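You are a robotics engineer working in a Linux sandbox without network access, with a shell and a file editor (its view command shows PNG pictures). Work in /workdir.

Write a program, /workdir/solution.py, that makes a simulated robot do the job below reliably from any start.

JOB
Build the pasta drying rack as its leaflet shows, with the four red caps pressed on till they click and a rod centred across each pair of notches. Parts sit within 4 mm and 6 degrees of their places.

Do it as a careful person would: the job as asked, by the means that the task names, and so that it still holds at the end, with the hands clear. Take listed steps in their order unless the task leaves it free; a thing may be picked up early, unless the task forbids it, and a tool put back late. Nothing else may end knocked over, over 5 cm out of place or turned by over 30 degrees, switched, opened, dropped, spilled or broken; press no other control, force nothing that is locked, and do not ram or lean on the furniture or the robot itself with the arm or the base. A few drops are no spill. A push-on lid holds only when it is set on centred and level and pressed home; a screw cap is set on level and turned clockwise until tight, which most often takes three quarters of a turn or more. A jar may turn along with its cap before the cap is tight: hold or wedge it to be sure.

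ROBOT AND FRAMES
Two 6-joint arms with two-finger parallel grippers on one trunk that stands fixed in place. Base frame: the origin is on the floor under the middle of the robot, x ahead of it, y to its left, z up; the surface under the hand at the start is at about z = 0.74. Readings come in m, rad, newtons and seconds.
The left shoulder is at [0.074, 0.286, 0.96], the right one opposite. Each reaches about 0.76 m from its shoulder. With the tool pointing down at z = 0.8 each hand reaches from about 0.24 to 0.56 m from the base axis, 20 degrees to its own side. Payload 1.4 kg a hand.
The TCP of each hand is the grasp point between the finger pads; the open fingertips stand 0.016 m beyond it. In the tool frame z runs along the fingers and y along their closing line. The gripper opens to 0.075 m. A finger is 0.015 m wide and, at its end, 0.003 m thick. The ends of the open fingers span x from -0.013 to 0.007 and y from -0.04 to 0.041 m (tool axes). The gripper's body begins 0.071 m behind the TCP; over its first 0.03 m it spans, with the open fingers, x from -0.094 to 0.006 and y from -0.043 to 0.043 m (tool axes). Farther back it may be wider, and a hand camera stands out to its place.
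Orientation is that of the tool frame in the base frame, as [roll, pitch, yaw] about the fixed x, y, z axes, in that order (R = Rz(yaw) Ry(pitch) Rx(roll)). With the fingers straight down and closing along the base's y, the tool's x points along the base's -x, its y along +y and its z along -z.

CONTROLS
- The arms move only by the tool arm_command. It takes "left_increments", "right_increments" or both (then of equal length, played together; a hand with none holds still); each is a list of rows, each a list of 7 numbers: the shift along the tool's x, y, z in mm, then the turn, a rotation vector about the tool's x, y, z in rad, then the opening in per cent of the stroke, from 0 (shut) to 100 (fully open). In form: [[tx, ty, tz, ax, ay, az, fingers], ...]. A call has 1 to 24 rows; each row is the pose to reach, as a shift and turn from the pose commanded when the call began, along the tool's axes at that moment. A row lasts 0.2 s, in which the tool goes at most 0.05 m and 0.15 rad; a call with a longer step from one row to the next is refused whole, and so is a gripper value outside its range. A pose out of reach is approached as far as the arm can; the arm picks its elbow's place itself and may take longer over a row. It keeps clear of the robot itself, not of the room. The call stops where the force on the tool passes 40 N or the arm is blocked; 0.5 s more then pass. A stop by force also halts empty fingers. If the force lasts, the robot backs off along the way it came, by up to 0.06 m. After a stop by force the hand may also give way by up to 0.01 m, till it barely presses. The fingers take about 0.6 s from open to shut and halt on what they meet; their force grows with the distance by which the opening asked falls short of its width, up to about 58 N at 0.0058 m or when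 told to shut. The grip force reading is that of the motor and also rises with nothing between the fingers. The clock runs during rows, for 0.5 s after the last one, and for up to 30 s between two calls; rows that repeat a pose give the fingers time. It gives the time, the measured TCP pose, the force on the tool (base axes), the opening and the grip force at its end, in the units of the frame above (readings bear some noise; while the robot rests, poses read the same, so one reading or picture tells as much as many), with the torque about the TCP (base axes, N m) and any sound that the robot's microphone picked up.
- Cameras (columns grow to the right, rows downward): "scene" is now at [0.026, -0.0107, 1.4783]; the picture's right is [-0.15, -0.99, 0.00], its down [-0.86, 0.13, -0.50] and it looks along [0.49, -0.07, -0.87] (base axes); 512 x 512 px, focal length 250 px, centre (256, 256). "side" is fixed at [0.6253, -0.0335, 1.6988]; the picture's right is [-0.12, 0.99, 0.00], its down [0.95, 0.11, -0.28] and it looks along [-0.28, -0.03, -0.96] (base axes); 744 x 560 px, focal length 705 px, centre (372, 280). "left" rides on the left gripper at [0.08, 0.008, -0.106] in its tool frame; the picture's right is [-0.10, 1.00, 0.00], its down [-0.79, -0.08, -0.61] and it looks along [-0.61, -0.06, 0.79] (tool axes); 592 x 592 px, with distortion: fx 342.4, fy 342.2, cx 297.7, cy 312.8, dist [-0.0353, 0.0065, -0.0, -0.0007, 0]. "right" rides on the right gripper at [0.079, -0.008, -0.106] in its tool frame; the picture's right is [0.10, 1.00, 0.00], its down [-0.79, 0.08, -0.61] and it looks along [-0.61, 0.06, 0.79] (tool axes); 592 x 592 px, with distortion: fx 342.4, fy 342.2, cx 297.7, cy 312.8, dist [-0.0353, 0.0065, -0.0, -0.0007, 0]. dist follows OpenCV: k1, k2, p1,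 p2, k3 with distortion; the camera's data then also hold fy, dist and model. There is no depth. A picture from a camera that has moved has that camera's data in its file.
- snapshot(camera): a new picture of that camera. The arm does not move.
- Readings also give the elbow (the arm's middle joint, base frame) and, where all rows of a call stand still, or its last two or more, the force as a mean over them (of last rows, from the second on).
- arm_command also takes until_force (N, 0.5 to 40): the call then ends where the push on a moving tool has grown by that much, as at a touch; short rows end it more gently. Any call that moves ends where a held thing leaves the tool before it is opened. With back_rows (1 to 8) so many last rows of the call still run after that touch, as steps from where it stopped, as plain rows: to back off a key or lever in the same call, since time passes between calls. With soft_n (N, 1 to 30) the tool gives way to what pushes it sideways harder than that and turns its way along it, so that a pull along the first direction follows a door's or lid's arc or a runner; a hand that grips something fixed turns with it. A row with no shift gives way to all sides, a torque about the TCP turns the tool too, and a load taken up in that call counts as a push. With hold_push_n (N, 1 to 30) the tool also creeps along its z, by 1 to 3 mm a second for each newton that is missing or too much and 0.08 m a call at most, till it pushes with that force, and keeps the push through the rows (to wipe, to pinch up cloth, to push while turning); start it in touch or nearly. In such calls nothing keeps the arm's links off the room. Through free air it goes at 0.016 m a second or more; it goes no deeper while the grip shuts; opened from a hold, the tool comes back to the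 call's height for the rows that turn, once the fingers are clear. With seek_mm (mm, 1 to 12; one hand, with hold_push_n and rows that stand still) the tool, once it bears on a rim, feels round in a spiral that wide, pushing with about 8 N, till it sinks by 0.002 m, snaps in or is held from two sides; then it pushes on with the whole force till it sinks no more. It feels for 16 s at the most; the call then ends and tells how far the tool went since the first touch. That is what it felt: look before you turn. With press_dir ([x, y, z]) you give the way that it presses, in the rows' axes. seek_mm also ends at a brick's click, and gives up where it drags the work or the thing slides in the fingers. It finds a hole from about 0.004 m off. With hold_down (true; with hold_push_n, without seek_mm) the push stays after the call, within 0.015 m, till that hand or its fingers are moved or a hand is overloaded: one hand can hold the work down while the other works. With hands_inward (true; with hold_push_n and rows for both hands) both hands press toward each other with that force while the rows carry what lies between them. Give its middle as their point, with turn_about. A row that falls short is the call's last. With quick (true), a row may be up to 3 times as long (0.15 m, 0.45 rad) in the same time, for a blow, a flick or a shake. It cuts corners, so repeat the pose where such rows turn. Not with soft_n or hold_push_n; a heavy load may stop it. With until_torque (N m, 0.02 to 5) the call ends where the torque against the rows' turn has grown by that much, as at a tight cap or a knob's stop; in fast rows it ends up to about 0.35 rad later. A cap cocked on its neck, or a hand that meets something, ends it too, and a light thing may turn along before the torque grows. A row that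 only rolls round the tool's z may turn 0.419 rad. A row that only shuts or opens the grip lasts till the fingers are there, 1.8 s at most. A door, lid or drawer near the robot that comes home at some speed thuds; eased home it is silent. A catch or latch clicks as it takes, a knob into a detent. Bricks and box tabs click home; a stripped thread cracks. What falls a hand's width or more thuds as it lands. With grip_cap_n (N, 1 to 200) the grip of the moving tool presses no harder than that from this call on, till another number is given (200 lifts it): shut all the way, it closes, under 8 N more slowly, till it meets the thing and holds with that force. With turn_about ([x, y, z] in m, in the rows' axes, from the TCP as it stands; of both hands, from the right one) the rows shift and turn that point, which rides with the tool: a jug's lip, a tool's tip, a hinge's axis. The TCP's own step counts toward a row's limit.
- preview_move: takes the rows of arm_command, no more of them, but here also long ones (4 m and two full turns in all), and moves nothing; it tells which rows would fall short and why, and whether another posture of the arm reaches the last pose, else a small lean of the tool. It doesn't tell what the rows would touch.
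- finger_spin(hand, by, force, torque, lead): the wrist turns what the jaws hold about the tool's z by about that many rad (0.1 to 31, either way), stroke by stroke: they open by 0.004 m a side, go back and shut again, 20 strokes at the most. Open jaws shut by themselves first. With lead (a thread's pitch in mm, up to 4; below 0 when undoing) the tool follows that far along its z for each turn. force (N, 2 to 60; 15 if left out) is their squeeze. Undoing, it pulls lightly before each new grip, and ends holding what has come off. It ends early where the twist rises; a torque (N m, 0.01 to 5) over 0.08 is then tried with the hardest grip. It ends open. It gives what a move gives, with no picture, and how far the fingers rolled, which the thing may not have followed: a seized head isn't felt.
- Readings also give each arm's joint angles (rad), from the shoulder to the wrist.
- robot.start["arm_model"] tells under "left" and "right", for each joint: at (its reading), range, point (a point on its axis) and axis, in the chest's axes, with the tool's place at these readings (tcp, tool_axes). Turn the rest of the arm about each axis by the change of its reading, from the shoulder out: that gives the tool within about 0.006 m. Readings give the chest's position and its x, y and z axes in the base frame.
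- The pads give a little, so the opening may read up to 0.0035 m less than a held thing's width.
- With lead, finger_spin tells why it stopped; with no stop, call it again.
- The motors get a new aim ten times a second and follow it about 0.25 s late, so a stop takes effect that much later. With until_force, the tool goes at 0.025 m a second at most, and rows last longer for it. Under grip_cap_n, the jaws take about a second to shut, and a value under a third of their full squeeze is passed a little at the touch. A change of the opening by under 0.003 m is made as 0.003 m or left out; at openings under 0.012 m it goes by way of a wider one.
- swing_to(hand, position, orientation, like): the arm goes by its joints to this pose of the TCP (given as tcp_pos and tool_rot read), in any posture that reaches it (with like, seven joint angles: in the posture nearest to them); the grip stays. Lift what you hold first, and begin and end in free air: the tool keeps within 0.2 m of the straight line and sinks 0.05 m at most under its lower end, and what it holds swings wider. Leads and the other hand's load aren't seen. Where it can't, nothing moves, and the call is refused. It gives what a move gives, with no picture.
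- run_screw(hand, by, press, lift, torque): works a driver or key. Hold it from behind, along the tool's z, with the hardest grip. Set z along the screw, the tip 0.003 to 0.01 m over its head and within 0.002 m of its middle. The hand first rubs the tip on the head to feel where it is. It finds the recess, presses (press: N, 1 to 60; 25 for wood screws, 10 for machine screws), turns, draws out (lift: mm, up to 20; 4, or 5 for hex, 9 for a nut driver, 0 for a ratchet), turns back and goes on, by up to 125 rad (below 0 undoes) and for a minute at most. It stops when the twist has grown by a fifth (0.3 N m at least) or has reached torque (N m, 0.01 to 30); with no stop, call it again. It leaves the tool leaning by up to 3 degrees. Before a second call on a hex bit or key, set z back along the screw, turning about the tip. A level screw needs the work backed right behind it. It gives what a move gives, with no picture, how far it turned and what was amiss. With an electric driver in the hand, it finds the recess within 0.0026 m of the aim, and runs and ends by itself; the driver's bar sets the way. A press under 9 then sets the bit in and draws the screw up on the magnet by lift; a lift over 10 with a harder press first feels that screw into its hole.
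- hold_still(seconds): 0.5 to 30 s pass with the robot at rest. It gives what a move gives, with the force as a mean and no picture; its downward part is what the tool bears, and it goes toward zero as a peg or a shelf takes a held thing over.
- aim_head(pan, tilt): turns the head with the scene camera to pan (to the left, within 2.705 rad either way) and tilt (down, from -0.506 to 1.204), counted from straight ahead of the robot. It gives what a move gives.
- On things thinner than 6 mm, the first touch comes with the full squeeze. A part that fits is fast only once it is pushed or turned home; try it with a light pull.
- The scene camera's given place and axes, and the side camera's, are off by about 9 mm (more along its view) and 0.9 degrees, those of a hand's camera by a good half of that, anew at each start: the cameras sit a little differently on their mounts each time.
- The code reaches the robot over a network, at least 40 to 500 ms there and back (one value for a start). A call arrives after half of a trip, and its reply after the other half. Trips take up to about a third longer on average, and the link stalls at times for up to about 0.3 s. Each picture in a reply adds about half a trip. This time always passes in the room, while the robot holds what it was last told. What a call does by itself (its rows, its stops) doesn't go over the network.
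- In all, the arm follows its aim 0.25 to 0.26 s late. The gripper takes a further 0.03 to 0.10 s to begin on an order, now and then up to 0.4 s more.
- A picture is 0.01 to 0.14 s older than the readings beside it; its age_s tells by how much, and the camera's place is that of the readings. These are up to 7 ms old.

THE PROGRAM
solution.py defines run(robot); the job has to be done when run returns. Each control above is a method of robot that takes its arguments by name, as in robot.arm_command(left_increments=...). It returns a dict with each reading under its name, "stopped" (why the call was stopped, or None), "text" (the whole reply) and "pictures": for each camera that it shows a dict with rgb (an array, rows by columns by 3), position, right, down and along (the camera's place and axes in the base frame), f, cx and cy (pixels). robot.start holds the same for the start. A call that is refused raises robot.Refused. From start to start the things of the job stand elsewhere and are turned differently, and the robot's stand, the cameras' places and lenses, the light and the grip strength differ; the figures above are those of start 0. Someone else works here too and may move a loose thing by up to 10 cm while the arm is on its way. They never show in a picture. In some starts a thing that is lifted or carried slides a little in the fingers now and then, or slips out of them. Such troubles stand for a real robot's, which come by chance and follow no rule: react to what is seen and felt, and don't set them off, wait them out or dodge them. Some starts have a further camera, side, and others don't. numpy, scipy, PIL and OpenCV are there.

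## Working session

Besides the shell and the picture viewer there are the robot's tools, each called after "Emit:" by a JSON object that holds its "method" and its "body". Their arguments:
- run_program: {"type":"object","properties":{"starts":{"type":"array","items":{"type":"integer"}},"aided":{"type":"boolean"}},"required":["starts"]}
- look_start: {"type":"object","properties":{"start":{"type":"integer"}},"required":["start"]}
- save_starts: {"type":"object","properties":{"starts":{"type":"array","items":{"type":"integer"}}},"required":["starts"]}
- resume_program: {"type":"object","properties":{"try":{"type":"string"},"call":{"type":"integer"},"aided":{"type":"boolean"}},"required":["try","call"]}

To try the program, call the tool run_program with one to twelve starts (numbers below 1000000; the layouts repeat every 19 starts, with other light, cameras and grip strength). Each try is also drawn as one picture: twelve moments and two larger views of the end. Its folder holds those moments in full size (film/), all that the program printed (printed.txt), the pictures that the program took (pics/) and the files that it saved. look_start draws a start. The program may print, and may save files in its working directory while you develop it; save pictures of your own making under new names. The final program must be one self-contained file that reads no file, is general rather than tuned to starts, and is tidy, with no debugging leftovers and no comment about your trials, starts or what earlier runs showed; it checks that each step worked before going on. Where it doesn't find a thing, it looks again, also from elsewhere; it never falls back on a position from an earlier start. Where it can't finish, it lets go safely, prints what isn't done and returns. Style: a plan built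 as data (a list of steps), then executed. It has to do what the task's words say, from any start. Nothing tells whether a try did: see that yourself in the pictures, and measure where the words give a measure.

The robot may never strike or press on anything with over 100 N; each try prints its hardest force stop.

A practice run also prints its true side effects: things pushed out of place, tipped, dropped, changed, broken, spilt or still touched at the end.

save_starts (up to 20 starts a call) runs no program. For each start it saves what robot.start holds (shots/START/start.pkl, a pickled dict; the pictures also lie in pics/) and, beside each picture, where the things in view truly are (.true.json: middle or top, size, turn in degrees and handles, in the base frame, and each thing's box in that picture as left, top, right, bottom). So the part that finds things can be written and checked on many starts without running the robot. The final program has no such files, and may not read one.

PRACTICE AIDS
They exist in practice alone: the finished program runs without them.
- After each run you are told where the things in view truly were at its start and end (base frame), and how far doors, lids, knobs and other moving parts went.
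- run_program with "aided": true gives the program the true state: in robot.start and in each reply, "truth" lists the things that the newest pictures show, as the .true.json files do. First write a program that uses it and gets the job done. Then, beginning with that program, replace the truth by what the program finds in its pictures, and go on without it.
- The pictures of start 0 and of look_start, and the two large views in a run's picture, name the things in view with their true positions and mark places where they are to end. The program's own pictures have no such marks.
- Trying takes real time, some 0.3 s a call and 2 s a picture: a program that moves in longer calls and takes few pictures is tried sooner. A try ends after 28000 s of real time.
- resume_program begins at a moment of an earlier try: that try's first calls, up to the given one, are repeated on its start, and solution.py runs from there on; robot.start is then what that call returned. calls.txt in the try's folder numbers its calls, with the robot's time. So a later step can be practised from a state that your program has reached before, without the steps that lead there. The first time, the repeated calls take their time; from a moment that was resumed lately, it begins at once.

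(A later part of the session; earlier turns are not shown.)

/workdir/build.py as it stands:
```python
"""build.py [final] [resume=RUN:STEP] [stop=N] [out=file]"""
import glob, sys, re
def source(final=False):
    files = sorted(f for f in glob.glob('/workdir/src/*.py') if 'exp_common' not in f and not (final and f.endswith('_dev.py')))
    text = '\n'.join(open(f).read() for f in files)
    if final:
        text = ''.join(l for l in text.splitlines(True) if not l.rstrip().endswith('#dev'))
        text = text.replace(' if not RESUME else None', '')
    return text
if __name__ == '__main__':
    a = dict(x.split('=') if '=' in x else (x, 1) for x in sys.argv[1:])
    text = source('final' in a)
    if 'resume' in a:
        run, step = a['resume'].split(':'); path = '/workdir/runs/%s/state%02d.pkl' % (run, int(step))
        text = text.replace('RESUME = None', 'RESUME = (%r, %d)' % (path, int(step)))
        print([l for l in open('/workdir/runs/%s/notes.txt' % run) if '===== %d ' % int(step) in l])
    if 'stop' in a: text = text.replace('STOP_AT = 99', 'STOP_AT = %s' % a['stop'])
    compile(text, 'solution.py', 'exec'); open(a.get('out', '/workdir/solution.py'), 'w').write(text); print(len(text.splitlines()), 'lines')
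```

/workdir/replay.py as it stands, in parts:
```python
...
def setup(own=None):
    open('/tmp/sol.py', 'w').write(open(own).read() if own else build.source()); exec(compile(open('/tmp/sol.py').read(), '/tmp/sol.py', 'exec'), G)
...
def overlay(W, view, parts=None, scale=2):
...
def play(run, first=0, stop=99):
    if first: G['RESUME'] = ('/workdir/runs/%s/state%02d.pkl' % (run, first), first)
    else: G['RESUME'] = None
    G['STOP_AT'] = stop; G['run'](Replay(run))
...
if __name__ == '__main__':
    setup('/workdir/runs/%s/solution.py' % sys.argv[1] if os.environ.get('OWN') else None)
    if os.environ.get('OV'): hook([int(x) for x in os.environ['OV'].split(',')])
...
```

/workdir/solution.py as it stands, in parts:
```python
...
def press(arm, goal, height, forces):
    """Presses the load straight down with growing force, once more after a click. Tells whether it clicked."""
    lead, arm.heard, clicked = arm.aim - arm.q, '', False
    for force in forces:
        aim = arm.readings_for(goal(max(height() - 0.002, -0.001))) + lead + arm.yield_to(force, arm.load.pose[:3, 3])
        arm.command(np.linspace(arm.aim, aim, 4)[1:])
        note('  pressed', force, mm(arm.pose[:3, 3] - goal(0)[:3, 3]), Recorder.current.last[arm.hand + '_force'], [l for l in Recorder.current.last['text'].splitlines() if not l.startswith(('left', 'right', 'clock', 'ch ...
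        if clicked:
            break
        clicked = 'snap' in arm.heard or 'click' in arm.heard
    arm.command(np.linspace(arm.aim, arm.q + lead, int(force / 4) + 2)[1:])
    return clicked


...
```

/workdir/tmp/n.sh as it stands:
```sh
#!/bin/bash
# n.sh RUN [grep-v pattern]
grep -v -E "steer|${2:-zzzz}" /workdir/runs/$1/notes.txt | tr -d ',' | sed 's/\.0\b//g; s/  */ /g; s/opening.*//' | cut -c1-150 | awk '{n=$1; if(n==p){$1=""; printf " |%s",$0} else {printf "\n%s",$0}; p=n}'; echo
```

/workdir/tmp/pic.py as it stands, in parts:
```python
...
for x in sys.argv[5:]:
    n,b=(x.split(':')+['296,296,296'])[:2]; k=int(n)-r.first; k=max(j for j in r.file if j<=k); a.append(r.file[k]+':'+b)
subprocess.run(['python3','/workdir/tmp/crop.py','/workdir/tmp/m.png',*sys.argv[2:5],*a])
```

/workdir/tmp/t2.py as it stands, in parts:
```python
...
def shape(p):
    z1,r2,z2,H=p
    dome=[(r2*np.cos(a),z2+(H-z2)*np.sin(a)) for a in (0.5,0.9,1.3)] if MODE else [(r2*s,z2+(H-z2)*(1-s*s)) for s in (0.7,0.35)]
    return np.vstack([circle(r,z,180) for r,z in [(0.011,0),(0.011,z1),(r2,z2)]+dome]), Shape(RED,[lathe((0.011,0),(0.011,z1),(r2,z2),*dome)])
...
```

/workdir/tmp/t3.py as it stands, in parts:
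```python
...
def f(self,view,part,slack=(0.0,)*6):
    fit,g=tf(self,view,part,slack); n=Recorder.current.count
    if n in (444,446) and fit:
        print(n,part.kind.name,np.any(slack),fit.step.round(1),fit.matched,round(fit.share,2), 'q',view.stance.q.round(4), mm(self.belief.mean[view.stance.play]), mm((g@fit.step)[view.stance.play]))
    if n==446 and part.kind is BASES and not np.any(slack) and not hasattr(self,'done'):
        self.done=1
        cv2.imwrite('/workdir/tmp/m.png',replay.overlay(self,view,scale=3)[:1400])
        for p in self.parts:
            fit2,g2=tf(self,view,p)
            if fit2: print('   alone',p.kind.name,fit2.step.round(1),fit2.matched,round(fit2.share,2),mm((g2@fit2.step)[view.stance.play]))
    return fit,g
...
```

```bash
cd /workdir && bash tmp/n.sh 021_start0 "pressed|grasp|miss|rack" | cut -c1-220 | grep -v -E "^\[[0-9]+\] load True [^|]*$" | head -100; grep -c "rack.*X" runs/021_start0/notes.txt; grep snap runs/02[01]_start0/notes.txt
```

```text
[424] ===== 11 fit the near left cap clock 568.9 cpu 0.4152 | choice left -0.70 [232.6 -234.7 739.9] tilt 28 spin 4.71
[439] shut 20.1 [-0.2 1.4 -2.6]
[456] load True [0 -0 -0 -3 -4 -1]  | entered [[-0.5 0.2 3] [-0.5 0.2 3]] | truth cap[0.4 0.2 0.5]
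[464] load True [0 -0 0 -4.1 -3.3 -2.8]  | seated [[-0.9 0.2 1.1] [-1 0.3 1.1]]
[468] left True [[-0.4 0.5 1.6] [-0.6 0.4 1.6]] | truth cap[1.6 -0.8 -0.2] | ===== 12 fit the near right cap clock 627 cpu 8.464 | choice right -0.46 [248.6 -302.1 739.7] tilt 12 spin 4.89
[483] shut 20.4 [-0.2 -0.7 0]
[495] load True [-0.1 0 0.2 0.7 2.7 -1]  | entered [[-0.4 0.2 3.8] [-0.3 0.2 3.8]] | truth cap[-1.2 0.3 0.2]
[504] load True [-0.1 0 0.1 0.5 1.4 -0.8]  | seated [[-0.9 -0.3 1] [-1.1 -0.4 1]]
[508] left True [[-1.1 -0.2 1.3] [-1.3 -0.2 1.3]] | truth cap[0.2 0.4 -0.6] | ===== 13 fit the rod 1 clock 683.7 cpu 16.52 | choice right -0.81 [407.1 100.6 757.6] tilt 20 spin 0.00 end
[520] shut 10.7 [-1.2 -1.7 -3.5]
[534] load True [0 -0 -0.1 1.4 0.3 -0.3]  | entered [[-0.1 -0.5 2.4] [-0.1 -0.1 2]] | truth rod[0.4 -0.3 0.2]
[538] load True [-0 -0 0 2 -0 -0.7]  | seated [[1 -0.1 0.2] [1 -0.3 1.2]]
[542] left False [[2.1 0.1 0.6] [2.1 -0.4 1.8]] | truth rod[0.3 -0.2 0] | ===== 14 fit the rod 2 clock 729.6 cpu 26.55 | choice right -0.74 [409.7 127.8 758.6] tilt 16 spin 0.17 end
[556] shut 10.4 [-1.1 -1.6 -2.8]
[570] load True [0.1 -0 -0.2 -1.2 1.4 0.3]  | entered [[0.2 0.3 1.9] [0.2 0.7 1.6]] | truth rod[0.2 0.2 -2.3]
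[574] load True [0 -0 -0.1 0 -0.4 0]  | seated [[0.6 -0 -0.5] [0.6 -0 -0.1]]
[578] left True [[1.5 0.3 -0.7] [1.5 0.3 -1.2]] | truth rod[-0.4 -0.1 -0.1] | ===== 15 fit the rod 3 clock 775.8 cpu 37.08 | choice right -0.80 [412.2 154.8 758.5] tilt 16 spin 0.17 end
[590] shut 10.7 [-0.9 -1.8 -2.8]
[616] load True [0 -0 -0 -0.3 0.1 0.1]  | entered [[0.4 0.2 2.7] [0.4 -0 3.2]] | truth rod[0.3 -0.3 -0.1]
[620] load True [0 -0 -0 0.1 0.2 -0.1]  | seated [[0.2 -0.1 0.3] [0.2 0.5 0.8]]
[624] left True [[1.1 0.1 -0.4] [1.1 0.5 -0.8]] | truth rod[0.6 -0 -0.1] | ===== 16 fit the rod 4 clock 833.5 cpu 53.82 | choice left -0.82 [414.9 181.6 757.9] tilt 20 spin 0.00 end
[635] shut 10.7 [-0.1 0.5 -0.1]
[652] load True [0.1 0 -0 -0.2 -0.3 0]  | entered [[1.1 -1 4] [1.1 -0.9 4.4]] | truth rod[1.9 -0.3 -0.9]
[656] load True [0.1 0 -0.1 -0.5 -0.2 0]  | seated [[-0.4 -0.2 -0.6] [-0.4 -0.7 -0]]
[660] left True [[-0.5 -0.4 -0.8] [-0.5 -0.6 -0.7]] | truth rod[0.6 0.3 -0.1] | ===== 17 fit the rod 5 clock 890.3 cpu 68.54 | choice left -0.74 [417.7 208.5 757.6] tilt 20 spin 0.00 end
[672] shut 10.7 [-0.2 -0 -0.2]
[690] load True [-0.1 -0 0.1 -0.2 -0.2 0.2]  | entered [[0.1 -0.1 0.2] [0.1 -0.2 0.9]] | truth rod[0.7 -0.6 0.5]
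[694] load True [-0 -0 0 -0.2 0.1 0.1]  | seated [[0.8 -0 0.2] [0.8 0.5 1.3]]
[698] left True [[1.6 -0.2 -0.5] [1.6 0.3 -0.8]] | truth rod[0.7 -0.4 -0.1] | ===== 18 fit the rod 6 clock 945.1 cpu 82.68 | choice left -0.77 [420.3 235.5 757.6] tilt 24 spin 0.00 end
[710] shut 10.6 [-0.4 0.3 -0]
[723] load False [0 -0 -0 0 0 0] 
[725] load True [0.1 0 -0.1 1.5 0.5 -0.4]  | entered [[-0.1 -0.5 3.4] [-0.1 -0.4 3.8]] | truth rod[1.5 -0.1 -0.4]
[729] load True [0 -0 0 1.3 0.1 -0.4]  | seated [[0.4 -0.6 -0.3] [0.4 -0.3 0.5]]
[733] left True [[0.2 -0.4 1] [0.1 -0.1 5.4]] | truth rod[4 0.2 0.6] | ===== 19 end clock 998.1 cpu 95.9
2
runs/020_start0/notes.txt:[375]   pressed 17 [-2.2, 2.9, -3.4] [-0.8, 0.4, 14.0] ['heard: snap']
runs/020_start0/notes.txt:[417]   pressed 20 [-2.0, -0.5, -3.1] [-0.9, 1.1, 16.0] ['heard: snap']
runs/021_start0/notes.txt:[461]   pressed 17 [-3.7, 1.4, -2.0] [0.8, 0.5, 17.6] ['heard: snap']
runs/021_start0/notes.txt:[501]   pressed 20 [-1.4, -1.2, -1.4] [1.1, 0.2, 18.1] ['heard: snap']
```

View /workdir/runs/021_start0/film.png

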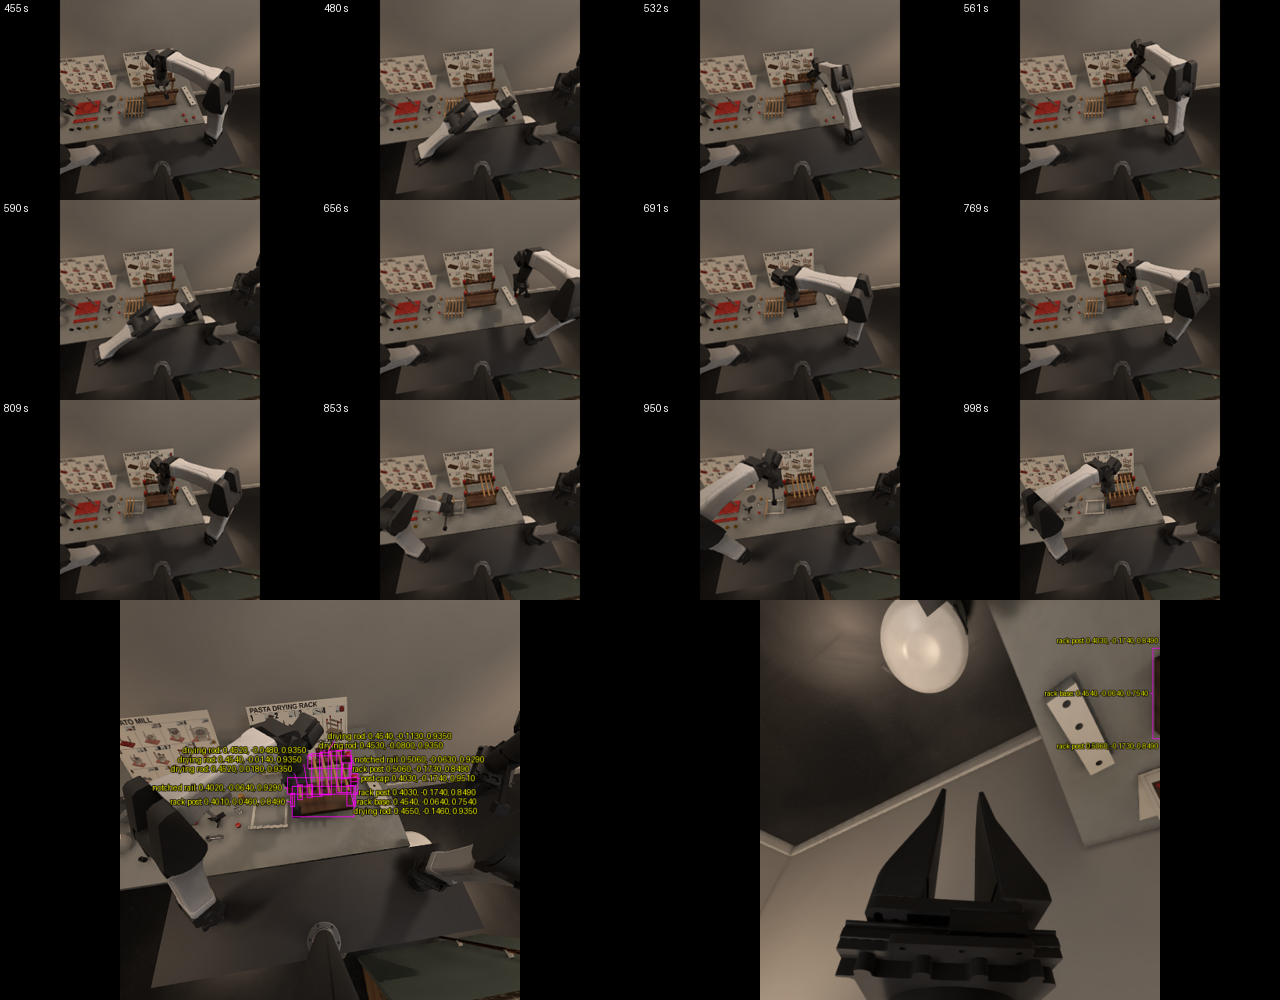

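```bash
cd /workdir && cat > tmp/s.py <<'E'
"""s.py NNN : summary of the tries of a run"""
import sys,glob,re,pickle,numpy as np
for pat in sys.argv[1:]:
  for d in sorted(glob.glob('/workdir/runs/%s*'%pat),key=lambda d:(d[:17],int(d.split('start')[-1]))):
    try: L=open(d+'/notes.txt').read().splitlines()
    except Exception: print(d,'no notes'); continue
    step=None; out=[]; ent={}; X={}
    for l in L:
        m=re.search(r'===== (\d+) .*clock ([\d.]+) cpu ([\d.]+)',l)
        if m: last=step; step=int(m.group(1)); clock=m.group(2),m.group(3); continue
        n=l.split(']')[0]+']'
        if 'entered' in l: ent[step]=ent.get(step,0)+1
        if re.search(r'rack \S*X',l): X[step]=X.get(step,0)+1
        if 'load False' in l or 'left False' in l or 'left None' in l: out.append('%d%s%s'%(step,n,' '.join(l.split()[1:3])))
        m=re.search(r'load True \[(.*?)\]',l)
        if m:
            v=np.array(eval(m.group(1)))
            if np.abs(v[:3]).max()>2.5 or np.abs(v[3:]).max()>45: out.append('%d%sslid%s'%(step,n,v.round().astype(int).tolist()))
        if 'layover' in l: out.append('%d%slay'%(step,n))
        if 'heard' in l and 'snap' not in l: out.append('%d%s%s'%(step,n,re.search(r'heard[^\']*',l).group(0)))
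        if 'TROUBLE' in l: out.append('\n    %d%s'%(step,l[:170]))
        if 'Traceback' in l: out.append('\n    EXC '+L[-2][:200])
    print(d.split('/')[-1],'last',last,'t',clock,'pecks',{k:v for k,v in ent.items() if v>1},'X',X,' '.join(out))
E
python3 tmp/s.py 021; python3 build.py
```

```text
021_start0 last 18 t ('998.1', '95.9') pecks {} X {13: 1, 15: 1} 13[542]left False 18[723]load False
1813 lines
```

Emit:
{"method": "run_program", "body": {"starts": [1,2,3,4,5,6], "aided": true}}

```text
start 1: the program ran to its end; ended at 331 s after 245 calls; force stops 0; side effects: dr rail0 is still touched; picture: runs/022_start1/film.png
truly, at the start (base frame, m): rack base middle [0.503, -0.074, 0.754], turned -93.0 degrees; rack post middle [0.398, -0.263, 0.848], turned -98.0 degrees; rack post middle [0.449, -0.27, 0.848], turned -98.0 degrees; rack post middle [0.501, -0.277, 0.848], turned -98.0 degrees; rack post middle [0.552, -0.285, 0.848], turned -98.0 degrees; notched rail middle [0.364, -0.095, 0.751], turned -87.0 degrees; notched rail middle [0.3, -0.078, 0.751], turned -93.0 degrees; drying rod middle [0.339, 0.228, 0.758], turned -84.0 degrees; drying rod middle [0.342, 0.201, 0.758], turned -84.0 degrees; drying rod middle [0.345, 0.175, 0.758], turned -84.0 degrees; drying rod middle [0.347, 0.148, 0.758], turned -84.0 degrees; drying rod middle [0.35, 0.121, 0.758], turned -84.0 degrees; drying rod middle [0.353, 0.094, 0.758], turned -84.0 degrees; post cap middle [0.655, -0.306, 0.75], turned 180.0 degrees; post cap middle [0.277, -0.255, 0.75], turned -63.0 degrees; post cap middle [0.308, -0.31, 0.75], turned -79.0 degrees
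truly, at the end (base frame, m): rack base middle [0.501, -0.074, 0.754], turned -93.0 degrees; rack post middle [0.56, 0.033, 0.849], turned -65.0 degrees; rack post middle [0.547, -0.187, 0.849], turned -83.0 degrees; rack post middle [0.456, 0.038, 0.849], turned -72.0 degrees; rack post middle [0.443, -0.181, 0.849], turned -82.0 degrees; notched rail middle [0.552, -0.076, 0.973], turned -93.0 degrees; notched rail middle [0.3, -0.078, 0.751], turned -93.0 degrees; drying rod middle [0.339, 0.228, 0.758], turned -84.0 degrees; drying rod middle [0.342, 0.201, 0.758], turned -84.0 degrees; drying rod middle [0.345, 0.175, 0.758], turned -84.0 degrees; drying rod middle [0.347, 0.148, 0.758], turned -84.0 degrees; drying rod middle [0.35, 0.121, 0.758], turned -84.0 degrees; drying rod middle [0.353, 0.094, 0.758], turned -84.0 degrees; post cap middle [0.655, -0.306, 0.75], turned 180.0 degrees; post cap middle [0.277, -0.255, 0.75], turned -63.0 degrees; post cap middle [0.308, -0.31, 0.75], turned -79.0 degrees
fit the far rail: the right arm does not settle
Not done: fit the far rail; fit the near rail; fit the far left cap; fit the far right cap; fit the near left cap; fit the near right cap; fit the rod 1; fit the rod 2; fit the rod 3; fit the rod 4; fit the rod 5; fit the rod 6

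start 2: the program ran to its end; ended at 1133 s after 811 calls; force stops 0; side effects: none; picture: runs/022_start2/film.png
truly, at the start (base frame, m): rack base middle [0.466, -0.072, 0.754], turned -90.0 degrees; rack post middle [0.437, -0.259, 0.848], turned -84.0 degrees; rack post middle [0.488, -0.254, 0.848], turned -84.0 degrees; rack post middle [0.54, -0.248, 0.848], turned -84.0 degrees; rack post middle [0.592, -0.243, 0.848], turned -84.0 degrees; notched rail middle [0.352, -0.069, 0.751], turned -94.0 degrees; notched rail middle [0.268, 0.017, 0.751], turned 74.0 degrees; drying rod middle [0.464, 0.227, 0.758], turned -92.0 degrees; drying rod middle [0.463, 0.2, 0.758], turned -92.0 degrees; drying rod middle [0.463, 0.173, 0.758], turned -92.0 degrees; drying rod middle [0.462, 0.146, 0.758], turned -92.0 degrees; drying rod middle [0.461, 0.119, 0.758], turned -92.0 degrees; drying rod middle [0.46, 0.092, 0.758], turned -92.0 degrees; post cap middle [0.266, -0.285, 0.75], turned 94.0 degrees; post cap middle [0.632, -0.187, 0.75], turned 74.0 degrees; post cap middle [0.376, -0.292, 0.75], turned 168.0 degrees
truly, at the end (base frame, m): rack base middle [0.466, -0.072, 0.754], turned -90.0 degrees; rack post middle [0.518, 0.038, 0.849], turned -59.0 degrees; rack post middle [0.517, -0.182, 0.849], turned -75.0 degrees; rack post middle [0.415, 0.038, 0.85], turned -33.0 degrees; rack post middle [0.413, -0.182, 0.849], turned -78.0 degrees; notched rail middle [0.518, -0.072, 0.929], turned -90.0 degrees; notched rail middle [0.415, -0.071, 0.929], turned 90.0 degrees; drying rod middle [0.465, -0.055, 0.935], turned -90.0 degrees; drying rod middle [0.466, -0.022, 0.935], turned -91.0 degrees; drying rod middle [0.466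, -0.088, 0.935], turned -90.0 degrees; drying rod middle [0.469, -0.155, 0.935], turned -91.0 degrees; drying rod middle [0.468, -0.121, 0.935], turned -91.0 degrees; drying rod middle [0.465, 0.011, 0.935], turned -91.0 degrees; post cap middle [0.415, 0.038, 0.951], turned 64.0 degrees; post cap middle [0.413, -0.182, 0.951], turned 113.0 degrees; post cap middle [0.517, -0.182, 0.951], turned -174.0 degrees

start 3: the program ran to its end; ended at 425 s after 313 calls; force stops 0; side effects: none; picture: runs/022_start3/film.png
truly, at the start (base frame, m): rack base middle [0.474, -0.029, 0.754], turned -101.0 degrees; rack post middle [0.402, -0.215, 0.848], turned -92.0 degrees; rack post middle [0.453, -0.217, 0.848], turned -92.0 degrees; rack post middle [0.505, -0.219, 0.848], turned -92.0 degrees; rack post middle [0.557, -0.221, 0.848], turned -92.0 degrees; notched rail middle [0.337, -0.03, 0.751], turned -91.0 degrees; notched rail middle [0.272, -0.068, 0.751], turned -86.0 degrees; drying rod middle [0.485, 0.284, 0.758], turned -89.0 degrees; drying rod middle [0.485, 0.257, 0.758], turned -89.0 degrees; drying rod middle [0.485, 0.23, 0.758], turned -89.0 degrees; drying rod middle [0.485, 0.203, 0.758], turned -89.0 degrees; drying rod middle [0.486, 0.176, 0.758], turned -89.0 degrees; drying rod middle [0.486, 0.149, 0.758], turned -89.0 degrees; post cap middle [0.323, -0.218, 0.75], turned -2.0 degrees; post cap middle [0.405, -0.304, 0.75], turned 142.0 degrees; post cap middle [0.603, -0.131, 0.75], turned 162.0 degrees
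truly, at the end (base frame, m): rack base middle [0.475, -0.03, 0.754], turned -101.0 degrees; rack post middle [0.546, 0.069, 0.849], turned -66.0 degrees; rack post middle [0.505, -0.148, 0.849], turned -89.0 degrees; rack post middle [0.444, 0.088, 0.849], turned -54.0 degrees; rack post middle [0.403, -0.128, 0.849], turned -75.0 degrees; notched rail middle [0.526, -0.039, 0.929], turned -101.0 degrees; notched rail middle [0.325, -0.023, 0.751], turned -100.0 degrees; drying rod middle [0.485, 0.284, 0.758], turned -89.0 degrees; drying rod middle [0.485, 0.257, 0.758], turned -89.0 degrees; drying rod middle [0.485, 0.23, 0.758], turned -89.0 degrees; drying rod middle [0.485, 0.203, 0.758], turned -89.0 degrees; drying rod middle [0.486, 0.176, 0.758], turned -89.0 degrees; drying rod middle [0.486, 0.149, 0.758], turned -89.0 degrees; post cap middle [0.323, -0.218, 0.75], turned -2.0 degrees; post cap middle [0.405, -0.304, 0.75], turned 142.0 degrees; post cap middle [0.603, -0.131, 0.75], turned 162.0 degrees
fit the near rail: the right arm was stopped: stopped in row 6 (right hand): the held thing left the tool; the commanded pose is now the measured one
Not done: fit the near rail; fit the far left cap; fit the far right cap; fit the near left cap; fit the near right cap; fit the rod 1; fit the rod 2; fit the rod 3; fit the rod 4; fit the rod 5; fit the rod 6

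start 4: the program ran to its end; ended at 1351 s after 730 calls; force stops 0; side effects: none; picture: runs/022_start4/film.png
truly, at the start (base frame, m): rack base middle [0.458, -0.073, 0.754], turned -91.0 degrees; rack post middle [0.388, -0.288, 0.848], turned -87.0 degrees; rack post middle [0.44, -0.286, 0.848], turned -87.0 degrees; rack post middle [0.492, -0.283, 0.848], turned -87.0 degrees; rack post middle [0.544, -0.28, 0.848], turned -87.0 degrees; notched rail middle [0.348, -0.081, 0.751], turned -89.0 degrees; notched rail middle [0.245, -0.03, 0.751], turned -94.0 degrees; drying rod middle [0.48, 0.227, 0.758], turned -83.0 degrees; drying rod middle [0.483, 0.2, 0.758], turned -83.0 degrees; drying rod middle [0.487, 0.173, 0.758], turned -83.0 degrees; drying rod middle [0.49, 0.146, 0.758], turned -83.0 degrees; drying rod middle [0.493, 0.119, 0.758], turned -83.0 degrees; drying rod middle [0.496, 0.093, 0.758], turned -83.0 degrees; post cap middle [0.314, -0.272, 0.75], turned -163.0 degrees; post cap middle [0.237, -0.231, 0.75], turned -109.0 degrees; post cap middle [0.601, -0.312, 0.75], turned 142.0 degrees
truly, at the end (base frame, m): rack base middle [0.459, -0.073, 0.754], turned -91.0 degrees; rack post middle [0.512, 0.037, 0.849], turned -48.0 degrees; rack post middle [0.509, -0.183, 0.849], turned -68.0 degrees; rack post middle [0.408, 0.038, 0.849], turned -37.0 degrees; rack post middle [0.405, -0.182, 0.849], turned -67.0 degrees; notched rail middle [0.51, -0.074, 0.929], turned -91.0 degrees; notched rail middle [0.406, -0.072, 0.929], turned -91.0 degrees; drying rod middle [0.455, -0.09, 0.935], turned -91.0 degrees; drying rod middle [0.457, -0.056, 0.935], turned -91.0 degrees; drying rod middle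 [0.456, -0.024, 0.935], turned -91.0 degrees; drying rod middle [0.458, -0.123, 0.935], turned -91.0 degrees; drying rod middle [0.459, -0.155, 0.935], turned -91.0 degrees; drying rod middle [0.458, 0.01, 0.935], turned -91.0 degrees; post cap middle [0.509, -0.183, 0.951], turned 168.0 degrees; post cap middle [0.512, 0.037, 0.951], turned -49.0 degrees; post cap middle [0.408, 0.038, 0.951], turned -169.0 degrees
find the parts: not every cap is seen

start 5: the program ran to its end; ended at 1164 s after 710 calls; force stops 0; side effects: none; picture: runs/022_start5/film.png
truly, at the start (base frame, m): rack base middle [0.472, -0.034, 0.754], turned -95.0 degrees; rack post middle [0.374, -0.21, 0.848], turned -94.0 degrees; rack post middle [0.426, -0.214, 0.848], turned -94.0 degrees; rack post middle [0.478, -0.218, 0.848], turned -94.0 degrees; rack post middle [0.53, -0.222, 0.848], turned -94.0 degrees; notched rail middle [0.343, -0.018, 0.751], turned -92.0 degrees; notched rail middle [0.279, 0.026, 0.751], turned -96.0 degrees; drying rod middle [0.458, 0.283, 0.758], turned -90.0 degrees; drying rod middle [0.458, 0.256, 0.758], turned -90.0 degrees; drying rod middle [0.458, 0.229, 0.758], turned -90.0 degrees; drying rod middle [0.458, 0.202, 0.758], turned -90.0 degrees; drying rod middle [0.458, 0.175, 0.758], turned -90.0 degrees; drying rod middle [0.458, 0.148, 0.758], turned -90.0 degrees; post cap middle [0.242, -0.251, 0.75], turned -93.0 degrees; post cap middle [0.458, -0.276, 0.75], turned 176.0 degrees; post cap middle [0.536, -0.298, 0.75], turned -6.0 degrees
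truly, at the end (base frame, m): rack base middle [0.472, -0.034, 0.754], turned -95.0 degrees; rack post middle [0.534, 0.071, 0.849], turned -57.0 degrees; rack post middle [0.514, -0.148, 0.849], turned -78.0 degrees; rack post middle [0.43, 0.08, 0.849], turned -58.0 degrees; rack post middle [0.41, -0.139, 0.849], turned -78.0 degrees; notched rail middle [0.524, -0.039, 0.929], turned -95.0 degrees; notched rail middle [0.421, -0.03, 0.929], turned -95.0 degrees; drying rod middle [0.463, -0.117, 0.935], turned -95.0 degrees; drying rod middle [0.47, -0.051, 0.935], turned -95.0 degrees; drying rod middle [0.466, -0.083, 0.935], turned -95.0 degrees; drying rod middle [0.473, -0.019, 0.935], turned -95.0 degrees; drying rod middle [0.476, 0.014, 0.935], turned -95.0 degrees; drying rod middle [0.479, 0.048, 0.935], turned -95.0 degrees; post cap middle [0.43, 0.08, 0.951], turned -47.0 degrees; post cap middle [0.514, -0.148, 0.951], turned 175.0 degrees; post cap middle [0.41, -0.139, 0.951], turned 32.0 degrees
find the parts: not every cap is seen

start 6: the program ran to its end; ended at 915 s after 653 calls; force stops 0; side effects: dr knob3 on the floor; dr rod4 is still touched; picture: runs/022_start6/film.png
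truly, at the start (base frame, m): rack base middle [0.469, -0.091, 0.754], turned -91.0 degrees; rack post middle [0.393, -0.269, 0.848], turned -90.0 degrees; rack post middle [0.445, -0.269, 0.848], turned -90.0 degrees; rack post middle [0.497, -0.269, 0.848], turned -90.0 degrees; rack post middle [0.549, -0.27, 0.848], turned -90.0 degrees; notched rail middle [0.358, -0.086, 0.751], turned -95.0 degrees; notched rail middle [0.284, -0.082, 0.751], turned -93.0 degrees; drying rod middle [0.43, 0.225, 0.758], turned -102.0 degrees; drying rod middle [0.424, 0.199, 0.758], turned -102.0 degrees; drying rod middle [0.418, 0.172, 0.758], turned -102.0 degrees; drying rod middle [0.413, 0.146, 0.758], turned -102.0 degrees; drying rod middle [0.407, 0.12, 0.758], turned -102.0 degrees; drying rod middle [0.401, 0.093, 0.758], turned -102.0 degrees; post cap middle [0.4, -0.335, 0.75], turned -117.0 degrees; post cap middle [0.597, -0.351, 0.75], turned 26.0 degrees; post cap middle [0.608, -0.309, 0.75], turned 174.0 degrees
truly, at the end (base frame, m): rack base middle [0.469, -0.091, 0.754], turned -91.0 degrees; rack post middle [0.614, 0.047, 0.749], turned -36.0 degrees; rack post middle [0.521, -0.197, 0.85], turned -57.0 degrees; rack post middle [0.419, 0.02, 0.85], turned -60.0 degrees; rack post middle [0.417, -0.2, 0.85], turned -80.0 degrees; notched rail middle [0.487, -0.087, 0.92], turned -72.0 degrees; notched rail middle [0.418, -0.089, 0.929], turned -90.0 degrees; drying rod middle [0.429, 0.223, 0.758], turned -102.0 degrees; drying rod middle [0.423, 0.197, 0.758], turned -102.0 degrees; drying rod middle [0.418, 0.171, 0.758], turned -102.0 degrees; drying rod middle [0.412, 0.145, 0.758], turned -102.0 degrees; drying rod middle [0.471, -0.17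, 0.94], turned -91.0 degrees; drying rod middle [0.401, 0.092, 0.758], turned -102.0 degrees; post cap middle [0.521, -0.191, 0.951], turned -86.0 degrees; post cap middle [0.419, 0.022, 0.951], turned 75.0 degrees; post cap middle [0.417, -0.199, 0.951], turned -155.0 degrees
find the parts: not every cap is seen
fit the rod 1: the rod does not go in
Not done: fit the rod 1; fit the rod 2; fit the rod 3; fit the rod 4; fit the rod 5; fit the rod 6
```

```bash
cd /workdir; python3 tmp/s.py 022; for s in 4 5 6; do grep -E "^\[[0-9]+\] cap " runs/022_start$s/notes.txt | cut -c1-200; echo; done
```

```text
022_start1 last 7 t ('331.3', '66.48') pecks {} X {} 3[51]slid[6, 0, 11, 4, -15, 4] 6[185]slid[1, 0, 4, -6, 27, 2] 6[189]slid[3, 0, -2, -1, 178, 2] 
    7[245] TROUBLE fit the far rail the right arm does not settle
022_start2 last 18 t ('1132', '257.9') pecks {3: 2, 4: 2, 6: 2} X {15: 3, 17: 4} 1[36]lay 3[81]slid[1, 0, 3, -1, -12, -5] 6[286]slid[0, 0, 6, -3, -1, -4] 8[356]lay
022_start3 last 8 t ('425.1', '109.7') pecks {4: 2} X {} 1[36]lay 1[52]slid[-3, 2, 6, -3, 59, 7] 1[56]slid[3, 0, -5, 0, -78, 0] 5[183]slid[1, 0, 3, -2, -10, -2] 8[278]lay 
    8[313] TROUBLE fit the near rail the right arm was stopped: stopped in row 6 (right hand): the held thing left the tool; the commanded pose is now the measured one
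022_start4 last 18 t ('1350', '222.4') pecks {5: 2} X {6: 2, 13: 3} 
    0[36] TROUBLE find the parts not every cap is seen 3[85]slid[0, 0, 4, 4, 2, -4] 8[281]lay
022_start5 last 18 t ('1163', '198.3') pecks {5: 3} X {12: 1} 
    0[36] TROUBLE find the parts not every cap is seen 5[173]slid[1, -1, 4, -8, -10, 5] 8[280]lay
022_start6 last 13 t ('915.1', '243') pecks {10: 2, 13: 8} X {3: 1, 4: 8, 5: 6, 6: 11, 7: 12, 8: 7, 9: 11, 10: 14, 11: 7, 12: 7, 13: 40} 
    0[36] TROUBLE find the parts not every cap is seen 1[70]lay 3[150]slid[2, 0, -1, -2, 122, 0] 3[154]left False 7[303]left False 8[303]lay 9[423]left False 13[653]slid[0, 0, 0, 0, -51, -1] 
    13[653] TROUBLE fit the rod 1 the rod does not go in
[36] cap ([380.8, 287.1], 0.39) ([315.5, -272.8], 1.0) ([238.1, -231.2], 1.0) ([563.0, -203.8], 0.9)
[36] cap ([315.6, -272.1], 1.0) ([238.1, -230.4], 1.0) ([563.0, -203.2], 0.9) ([380.9, 287.7], 0.35)
[36] cap ([315.6, -272.7], 1.0) ([238.0, -231.3], 1.0) ([562.8, -202.9], 0.9) ([362.0, 477.3], 0.45)
[36] cap ([315.6, -273.0], 1.0) ([238.0, -231.6], 1.0) ([562.8, -203.2], 0.9) ([362.0, 476.6], 0.46)
[36] cap ([315.4, -273.4], 1.0) ([237.9, -231.8], 1.0) ([562.8, -204.1], 0.9) ([515.2, 476.7], 0.34)
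[36] cap ([315.3, -273.7], 1.0) ([237.8, -232.1], 1.0) ([562.7, -204.4], 0.9) ([514.9, 477.3], 0.35)
[36] cap ([315.2, -274.1], 1.0) ([237.7, -232.5], 1.0) ([562.6, -205.0], 0.9) ([422.9, 478.1], 0.36)
[36] cap ([315.1, -274.3], 1.0) ([237.7, -232.7], 1.0) ([562.5, -205.3], 0.9) ([423.0, 477.7], 0.38)
[36] cap ([315.1, -274.4], 1.0) ([237.6, -232.8], 1.0) ([562.4, -205.1], 0.9)
[70] cap ([382.2, 293.8], 0.69)
[70] cap ([382.2, 293.8], 0.69)
[70] cap ([602.2, -317.0], 0.95)

[36] cap ([374.1, 354.2], 0.71) ([263.0, -145.6], 1.0) ([258.5, -247.3], 1.0) ([554.3, -283.3], 0.85)
[36] cap ([262.9, -145.4], 1.0) ([258.4, -247.2], 1.0) ([554.2, -283.2], 0.85) ([374.0, 354.3], 0.71)
[36] cap ([262.9, -145.4], 1.0) ([258.4, -247.2], 1.0) ([554.1, -283.1], 0.85) ([475.7, -263.9], 0.75)
[36] cap ([262.9, -145.3], 1.0) ([258.4, -247.1], 1.0) ([554.1, -283.0], 0.85) ([475.7, -263.8], 0.75)
[36] cap ([262.8, -145.3], 1.0) ([258.3, -247.1], 1.0) ([554.0, -283.0], 0.85) ([346.3, 536.5], 0.38)
[36] cap ([262.8, -145.3], 1.0) ([258.3, -247.0], 1.0) ([554.0, -283.0], 0.85) ([346.3, 536.5], 0.43)
[36] cap ([262.7, -145.2], 1.0) ([258.2, -247.0], 1.0) ([553.9, -283.0], 0.85) ([346.0, 537.2], 0.4)
[36] cap ([262.7, -145.2], 1.0) ([258.2, -247.0], 1.0) ([553.9, -283.0], 0.85) ([346.0, 537.2], 0.38)
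[36] cap ([262.7, -145.2], 1.0) ([258.2, -247.0], 1.0) ([553.9, -283.0], 0.85)
[70] cap ([373.3, 354.8], 0.71)
[70] cap ([373.3, 354.8], 0.71)
[70] cap ([476.0, -264.2], 1.0)

[36] cap ([364.1, 288.3], 0.44) ([387.3, -335.6], 0.83) ([585.1, -60.8], 1.0) ([343.1, 476.9], 0.4)
[36] cap ([387.2, -334.8], 0.83) ([584.9, -60.0], 1.0) ([363.8, 288.8], 0.39) ([343.2, 476.7], 0.42)
[36] cap ([387.6, -336.3], 0.84) ([584.4, -60.8], 1.0) ([405.8, 476.2], 0.41) ([595.4, -308.7], 0.66)
[36] cap ([387.6, -336.8], 0.84) ([584.4, -61.5], 1.0) ([406.3, 475.6], 0.41) ([402.6, 555.8], 0.12)
[36] cap ([387.5, -337.1], 0.84) ([584.5, -61.8], 1.0) ([402.6, 555.8], 0.12) ([595.5, -309.7], 0.66)
[36] cap ([387.4, -337.2], 0.84) ([584.4, -61.8], 1.0) ([584.9, -351.8], 0.62) ([652.3, 531.8], 0.39)
[36] cap ([387.4, -336.7], 0.84) ([584.8, -61.6], 1.0) ([584.8, -351.6], 0.62) ([646.8, 521.1], 0.3)
[36] cap ([387.5, -336.9], 0.84) ([584.4, -61.6], 1.0) ([495.6, 475.3], 0.37)
[36] cap ([387.5, -337.0], 0.84) ([584.3, -61.6], 1.0)
[70] cap ([365.0, 294.2], 0.75) ([595.7, -308.5], 0.98)
[70] cap ([595.8, -308.0], 0.98) ([364.6, 294.3], 0.72)
[70] cap ([596.3, -310.0], 0.98) ([586.2, -352.2], 0.99)
```

```bash
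cd /workdir && bash tmp/n.sh 022_start6 "grasp" | cut -c1-230 | sed 's/load True/L/g' | awk '/===== 3 /,/===== 5 /' | head -40;  bash tmp/n.sh 022_start6 "grasp" | cut -c1-230 | sed 's/load True/L/g' | awk '/===== 9 /,/===== 10 /'
```

```text
[100] truth cap[-96.5 32.1 -97.5] | ===== 2 bring the rails within reach clock 205.8 cpu 68.92 | ===== 3 fit the far left post clock 205.8 cpu 70.08 | choice right -0.71 [380.5 -271.4 767.5] tilt 32 spin 0.17
[106] miss [[-0.2 -0.6 6.4]]
[108] miss [[0.2 -0.6 0.2]]
[112] shut 16.8 [-0.2 0.3 0.1]
[114] L [0.4 0.6 2 -3.8 -6.4 1.4] 
[118] rack o | L [-0.2 -0 0.3 -1.4 1.5 -3.7]
[120] rack o | L [-0.2 0 0.2 -0.8 2.1 -1.8] | miss [[-1.4 -4 4.6] [-1 -3.6 4.6]]
[122] rack o | L [-0.1 0 0.1 -1.1 0.7 -2.4] | miss [[-3 -1.7 -4.3] [-2.6 -1.4 -4.3]]
[124] rack o | L [-0.2 0 0.2 -0.6 1.8 -1.4] | miss [[0.5 1.6 3.2] [0.1 1.7 3.2]]
[126] rack o | L [-0 -0 0.1 -0.5 0.3 -1] | miss [[0 2.9 2.5] [-0.2 2.6 2.5]]
[128] rack o | L [-0.1 0 0.1 -1.1 0.8 -2.1] | miss [[-0.3 1.6 1] [-0.4 1.4 1]]
[130] rack o | L [-0.1 -0 0.1 -1.9 0.6 -3.3] | miss [[-2.4 0.1 -2.2] [-2.1 0.2 -2.2]]
[132] rack o | L [-0.9 0.1 1.6 0.3 6.9 -1.8] | miss [[0.5 0.4 5] [1 0.6 5.1]]
[134] rack o | L [-0.2 0 0.2 -0.5 1.8 -1] | miss [[-2.2 -2.6 -7.4] [-1.6 -2.3 -7.4]]
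[136] rack o | L [0.1 -0 -0.1 -0.1 -0.6 -0.3] | miss [[0.4 -0.7 2.8] [0.3 -1 2.8]]
[138] rack o | L [0 0 0 -0.1 -0.1 -0.2] | miss [[1.4 -0.2 2.2] [1.2 -0.6 2.2]]
[140] rack o | L [0 -0 -0 -0.2 -0.1 -0.4] | miss [[1.8 0.7 0.8] [1.8 0.5 0.8]]
[142] rack o | L [-0.1 0 0.1 -0.4 0.7 -0.8] | miss [[1.7 0.6 0.8] [1.8 0.4 0.8]]
[144] rack o | L [0 -0 -0 -0.3 -0.3 -0.5] | miss [[0.5 -0.1 0.5] [0.7 -0.2 0.5]]
[146] rack o | L [0.1 -0 -0.1 -0.2 -0.7 -0.2] | entered [[1 2.1 16.9] [1.2 1.6 16.9]] | truth post[4.3 2.9 -4.1]
[148] pressed 3 [6.8 7.3 13.8] [-3.7 -2.6 5.4] []
[150] rack o | L [1.6 0.1 -1.1 -1.7 122.3 -0.5] | seated [[-0.2 1.4 15.6] [2.1 2.6 15.6]]
[154] rack .X | left False [[0.5 1.5 17.7] [2.8 2.6 17.6]] | truth post[-90.3 -28.6 100.2] | ===== 4 fit the far right post clock 270.4 cpu 78.92 | choice right -0.33 [432.6 -271.3 767.7] tilt 16 spin 0.00
[160] miss [[-0.7 -0.2 4.3]]
[162] miss [[0.6 -0 -1.4]]
[166] shut 16.8 [0 0.1 -0.3]
[168] L [-0.4 0.2 -0.7 -0.2 -0.3 -1.9] 
[171] rack oX | L [-0.1 0 0.1 -0.6 0.2 -0.5]
[173] rack oX | L [-0.1 0 0.1 -0.4 1.3 -1.4] | miss [[-2.1 -0.6 5.1] [-1.6 -0.5 5.1]]
[175] rack oX | L [-0.1 0 0.1 -0.4 1.2 -1.1] | miss [[-2 0.4 -3.9] [-1.6 0.3 -3.9]]
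[177] rack oX | L [-0.1 0 0 -0.7 0.5 -2.1] | miss [[-1 -0.1 2.9] [-0.9 0 2.9]]
[179] rack oX | L [0.1 -0 -0.1 -0.7 -0.3 -2.2] | miss [[0.3 0.2 -0.8] [0.3 0.3 -0.8]]
[181] rack oX | L [-0 -0 -0 -0.6 0.1 -1.7] | entered [[-0.3 -0.1 10.5] [-0.3 0.1 10.5]] | truth post[-0.3 0.4 -0.5]
[183] pressed 3 [-0.7 0.9 -1.4] [2.8 0.5 7] []
[185] rack oX | L [-0.1 0 0.1 -0.2 0.5 -0.4] | seated [[0.2 0 -0.4] [0.1 0.2 -0.4]]
[189] rack oXo | left True [[-0.3 0.1 0.8] [-0.3 0.1 0.8]] | truth post[-0.8 0.3 0] | ===== 5 fit the near left post clock 313.6 cpu 87.16 | choice right -0.39 [484.8 -271.3 767.5] tilt 20 spin 0.17
[360] rack oXoooXo | left True [[0.1 -0.3 0] [0.2 -0.3 0.2]] | truth rail[0.1 0.5 0] | ===== 9 fit the far left cap clock 527.2 cpu 128.5 | choice left -0.95 [286.3 -240.9 740] tilt 36 spin 4.36
[369] miss [[2.5 0.2 10.9]]
[371] miss [[-2.3 2.2 2.3]]
[373] miss [[-0.4 -3.3 3]]
[375] miss [[-0.7 2.2 -3.4]]
[377] miss [[-1.8 2.3 -0.3]]
[379] miss [[-2.1 -1.9 0.3]]
[381] miss [[-1.6 -0.2 -1.5]]
[383] miss [[-0.4 0.4 -1.3]]
[387] shut 20.6 [0.3 0.8 -1.1]
[389] L [-0.4 0.2 0 -4.1 -18.7 6.4] 
[393] rack oXo..X. | L [0 0.1 -0 2.2 -0.7 -3.5]
[395] rack oXoo.X. | L [0 -0 0 0.6 0.5 0.5] | miss [[0.8 1.5 11.4] [0.8 1.6 11.4]]
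[397] rack oXoo.X. | L [0 0 -0 0.6 -0.5 -0.5] | miss [[-0.5 -1 1.9] [-0.4 -1 1.9]]
[399] rack oXoo.X. | L [-0 -0 0 -1 -1.3 0.3] | miss [[0.8 -1.6 1.5] [0.7 -1.6 1.5]]
[401] rack oXoo.X. | L [0 0 -0 -0.4 -1.2 -0.7] | miss [[0.6 -0.7 1.1] [0.5 -0.7 1.1]]
[403] rack oXoo.X. | L [-0 -0 0 -0.6 1 -0.4] | miss [[-0.8 -1.1 -1.8] [-0.8 -1.2 -1.8]]
[405] rack oXoo.X. | L [-0 -0 0 -0.2 0.2 -0.1] | miss [[-1 -2 -1.8] [-1 -2 -1.8]]
[407] rack oXoo.X. | L [-0 -0 0 -0.5 1 -0.2] | miss [[0.6 0.3 -1.4] [0.6 0.3 -1.4]]
[409] rack oXo..X. | L [-0 -0 0.1 -1.2 0.7 -1.1] | entered [[1.9 -0.1 3.3] [1.8 -0.1 3.3]] | truth cap[12.8 108.6 35.7]
[410] pressed 5 [-12.7 6.8 -9.8] [-2.2 1.7 0.6] []
[411] pressed 8 [-18.3 11.2 -24] [0.5 0.3 1.3] []
[412] pressed 11 [-23.3 14.7 -37.4] [-1.9 0.6 1.1] []
[413] pressed 14 [-25.4 15.5 -43.6] [-0.2 1 3.6] []
[414] pressed 17 [-27.7 17.2 -49.4] [-1.8 0.5 3.8] []
[415] pressed 20 [-29.5 17.9 -54.1] [-1.7 2.5 6.9] []
[416] pressed 23 [-31.1 18.8 -58.7] [-4.4 2.8 7.4] []
[417] pressed 26 [-32.9 19.8 -64.4] [-2.8 0.8 10.1] []
[419] rack oX.o.Xo | L [0 -0 -0 1.2 1.4 2.2] | seated [[-30.8 22.5 -51] [-29.2 21.8 -51.2]]
[423] rack oXoo.XoX | left False [[-29.1 24 -48.4] [-27.5 23.4 -48.5]] | truth cap[28 111.5 28.7] | ===== 10 fit the far right cap clock 602.4 cpu 142.1 | choice right -0.50 [387.8 -337.7 740.4] tilt 20 spin 6.11
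```

View /workdir/runs/022_start6/film.png

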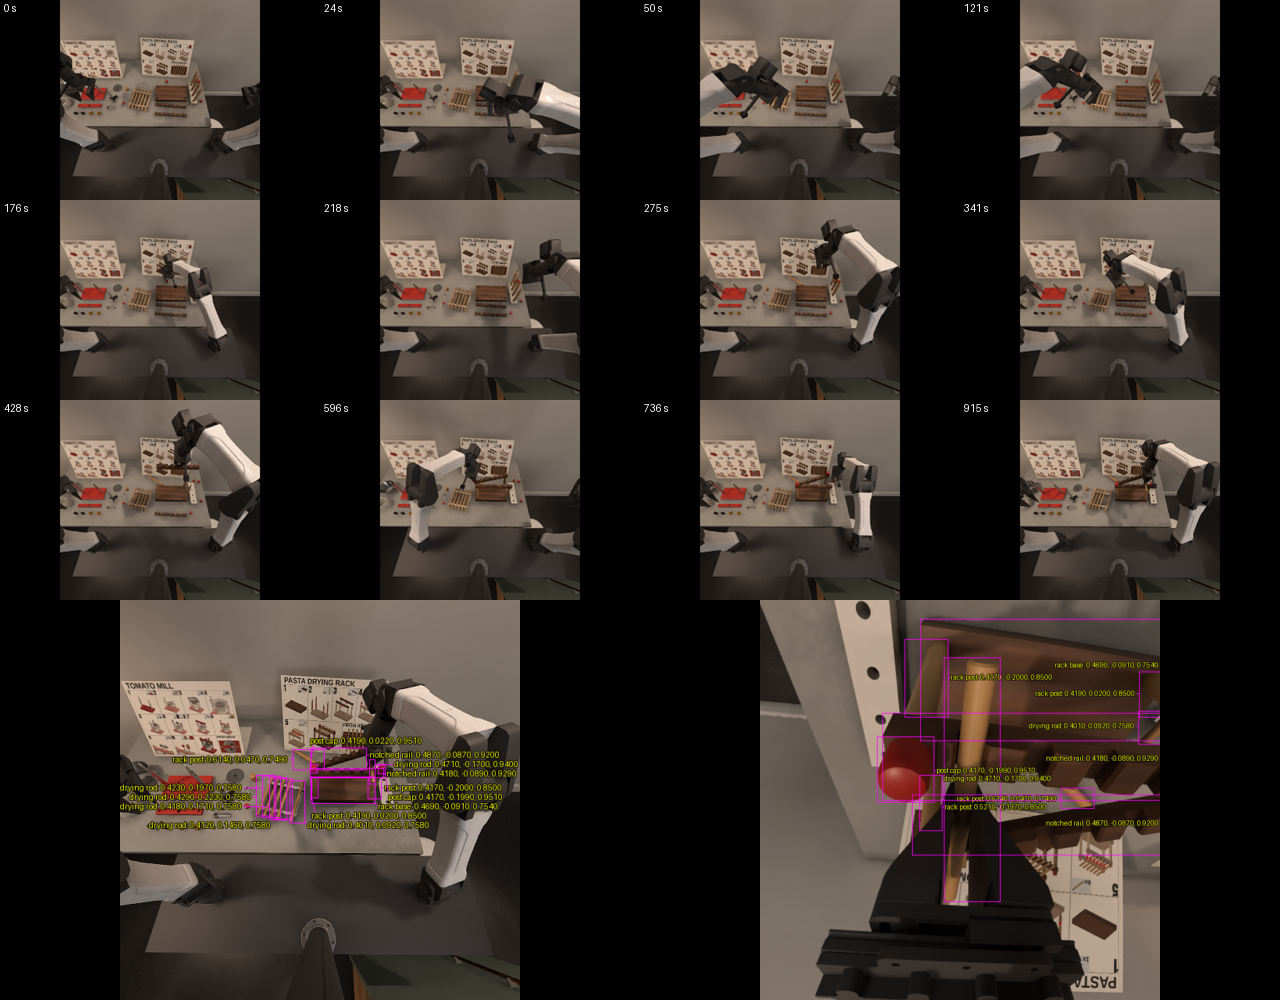

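```bash
cd /workdir && cat > tmp/ov.py <<'E'
"""ov.py RUN from stop cols scale n[:cx,cy,r]... overlays after the last tracking of each picture (own code unless NEW=1)"""
import sys,os; sys.path.insert(0,'/workdir'); import replay,cv2,numpy as np
run=sys.argv[1]; replay.setup(None if os.environ.get('NEW') else '/workdir/runs/%s/solution.py'%run); G=replay.G
cols,sc=int(sys.argv[4]),int(sys.argv[5]); want={int(a.split(':')[0]):tuple(map(int,(a.split(':')+['296,296,296'])[1].split(','))) for a in sys.argv[6:]}; out={}
if not os.environ.get('V'): G['note']=lambda *a:None
tr=G['World'].track
def f(self,view,*a,**k):
    n=G['Recorder'].current.count
    if n>max(want): raise G['Halt']()
    r=tr(self,view,*a,**k)
    if n in want:
        x,y,R=want[n]; im=replay.overlay(self,view,scale=sc); im=np.pad(im,((400*sc,)*2,(400*sc,)*2,(0,0)))
        out[n]=im[(400+y-R)*sc:(400+y+R)*sc,(400+x-R)*sc:(400+x+R)*sc].copy(); cv2.putText(out[n],str(n),(5,20),0,0.7,(0,255,255),2)
    return r
G['World'].track=f
replay.play(run,int(sys.argv[2]),int(sys.argv[3]))
a=[out[n] for n in want if n in out]; S=max(i.shape[0] for i in a); a=[cv2.resize(i,(S,S)) for i in a]; a+=[0*a[0]]*(-len(a)%cols)
cv2.imwrite('/workdir/tmp/m.png',np.vstack([np.hstack(a[k:k+cols]) for k in range(0,len(a),cols)]))
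E
python3 tmp/ov.py 022_start6 3 4 3 2 110:300,160,160 114:300,160,160 146:300,160,160
```

```text
(no output)
```

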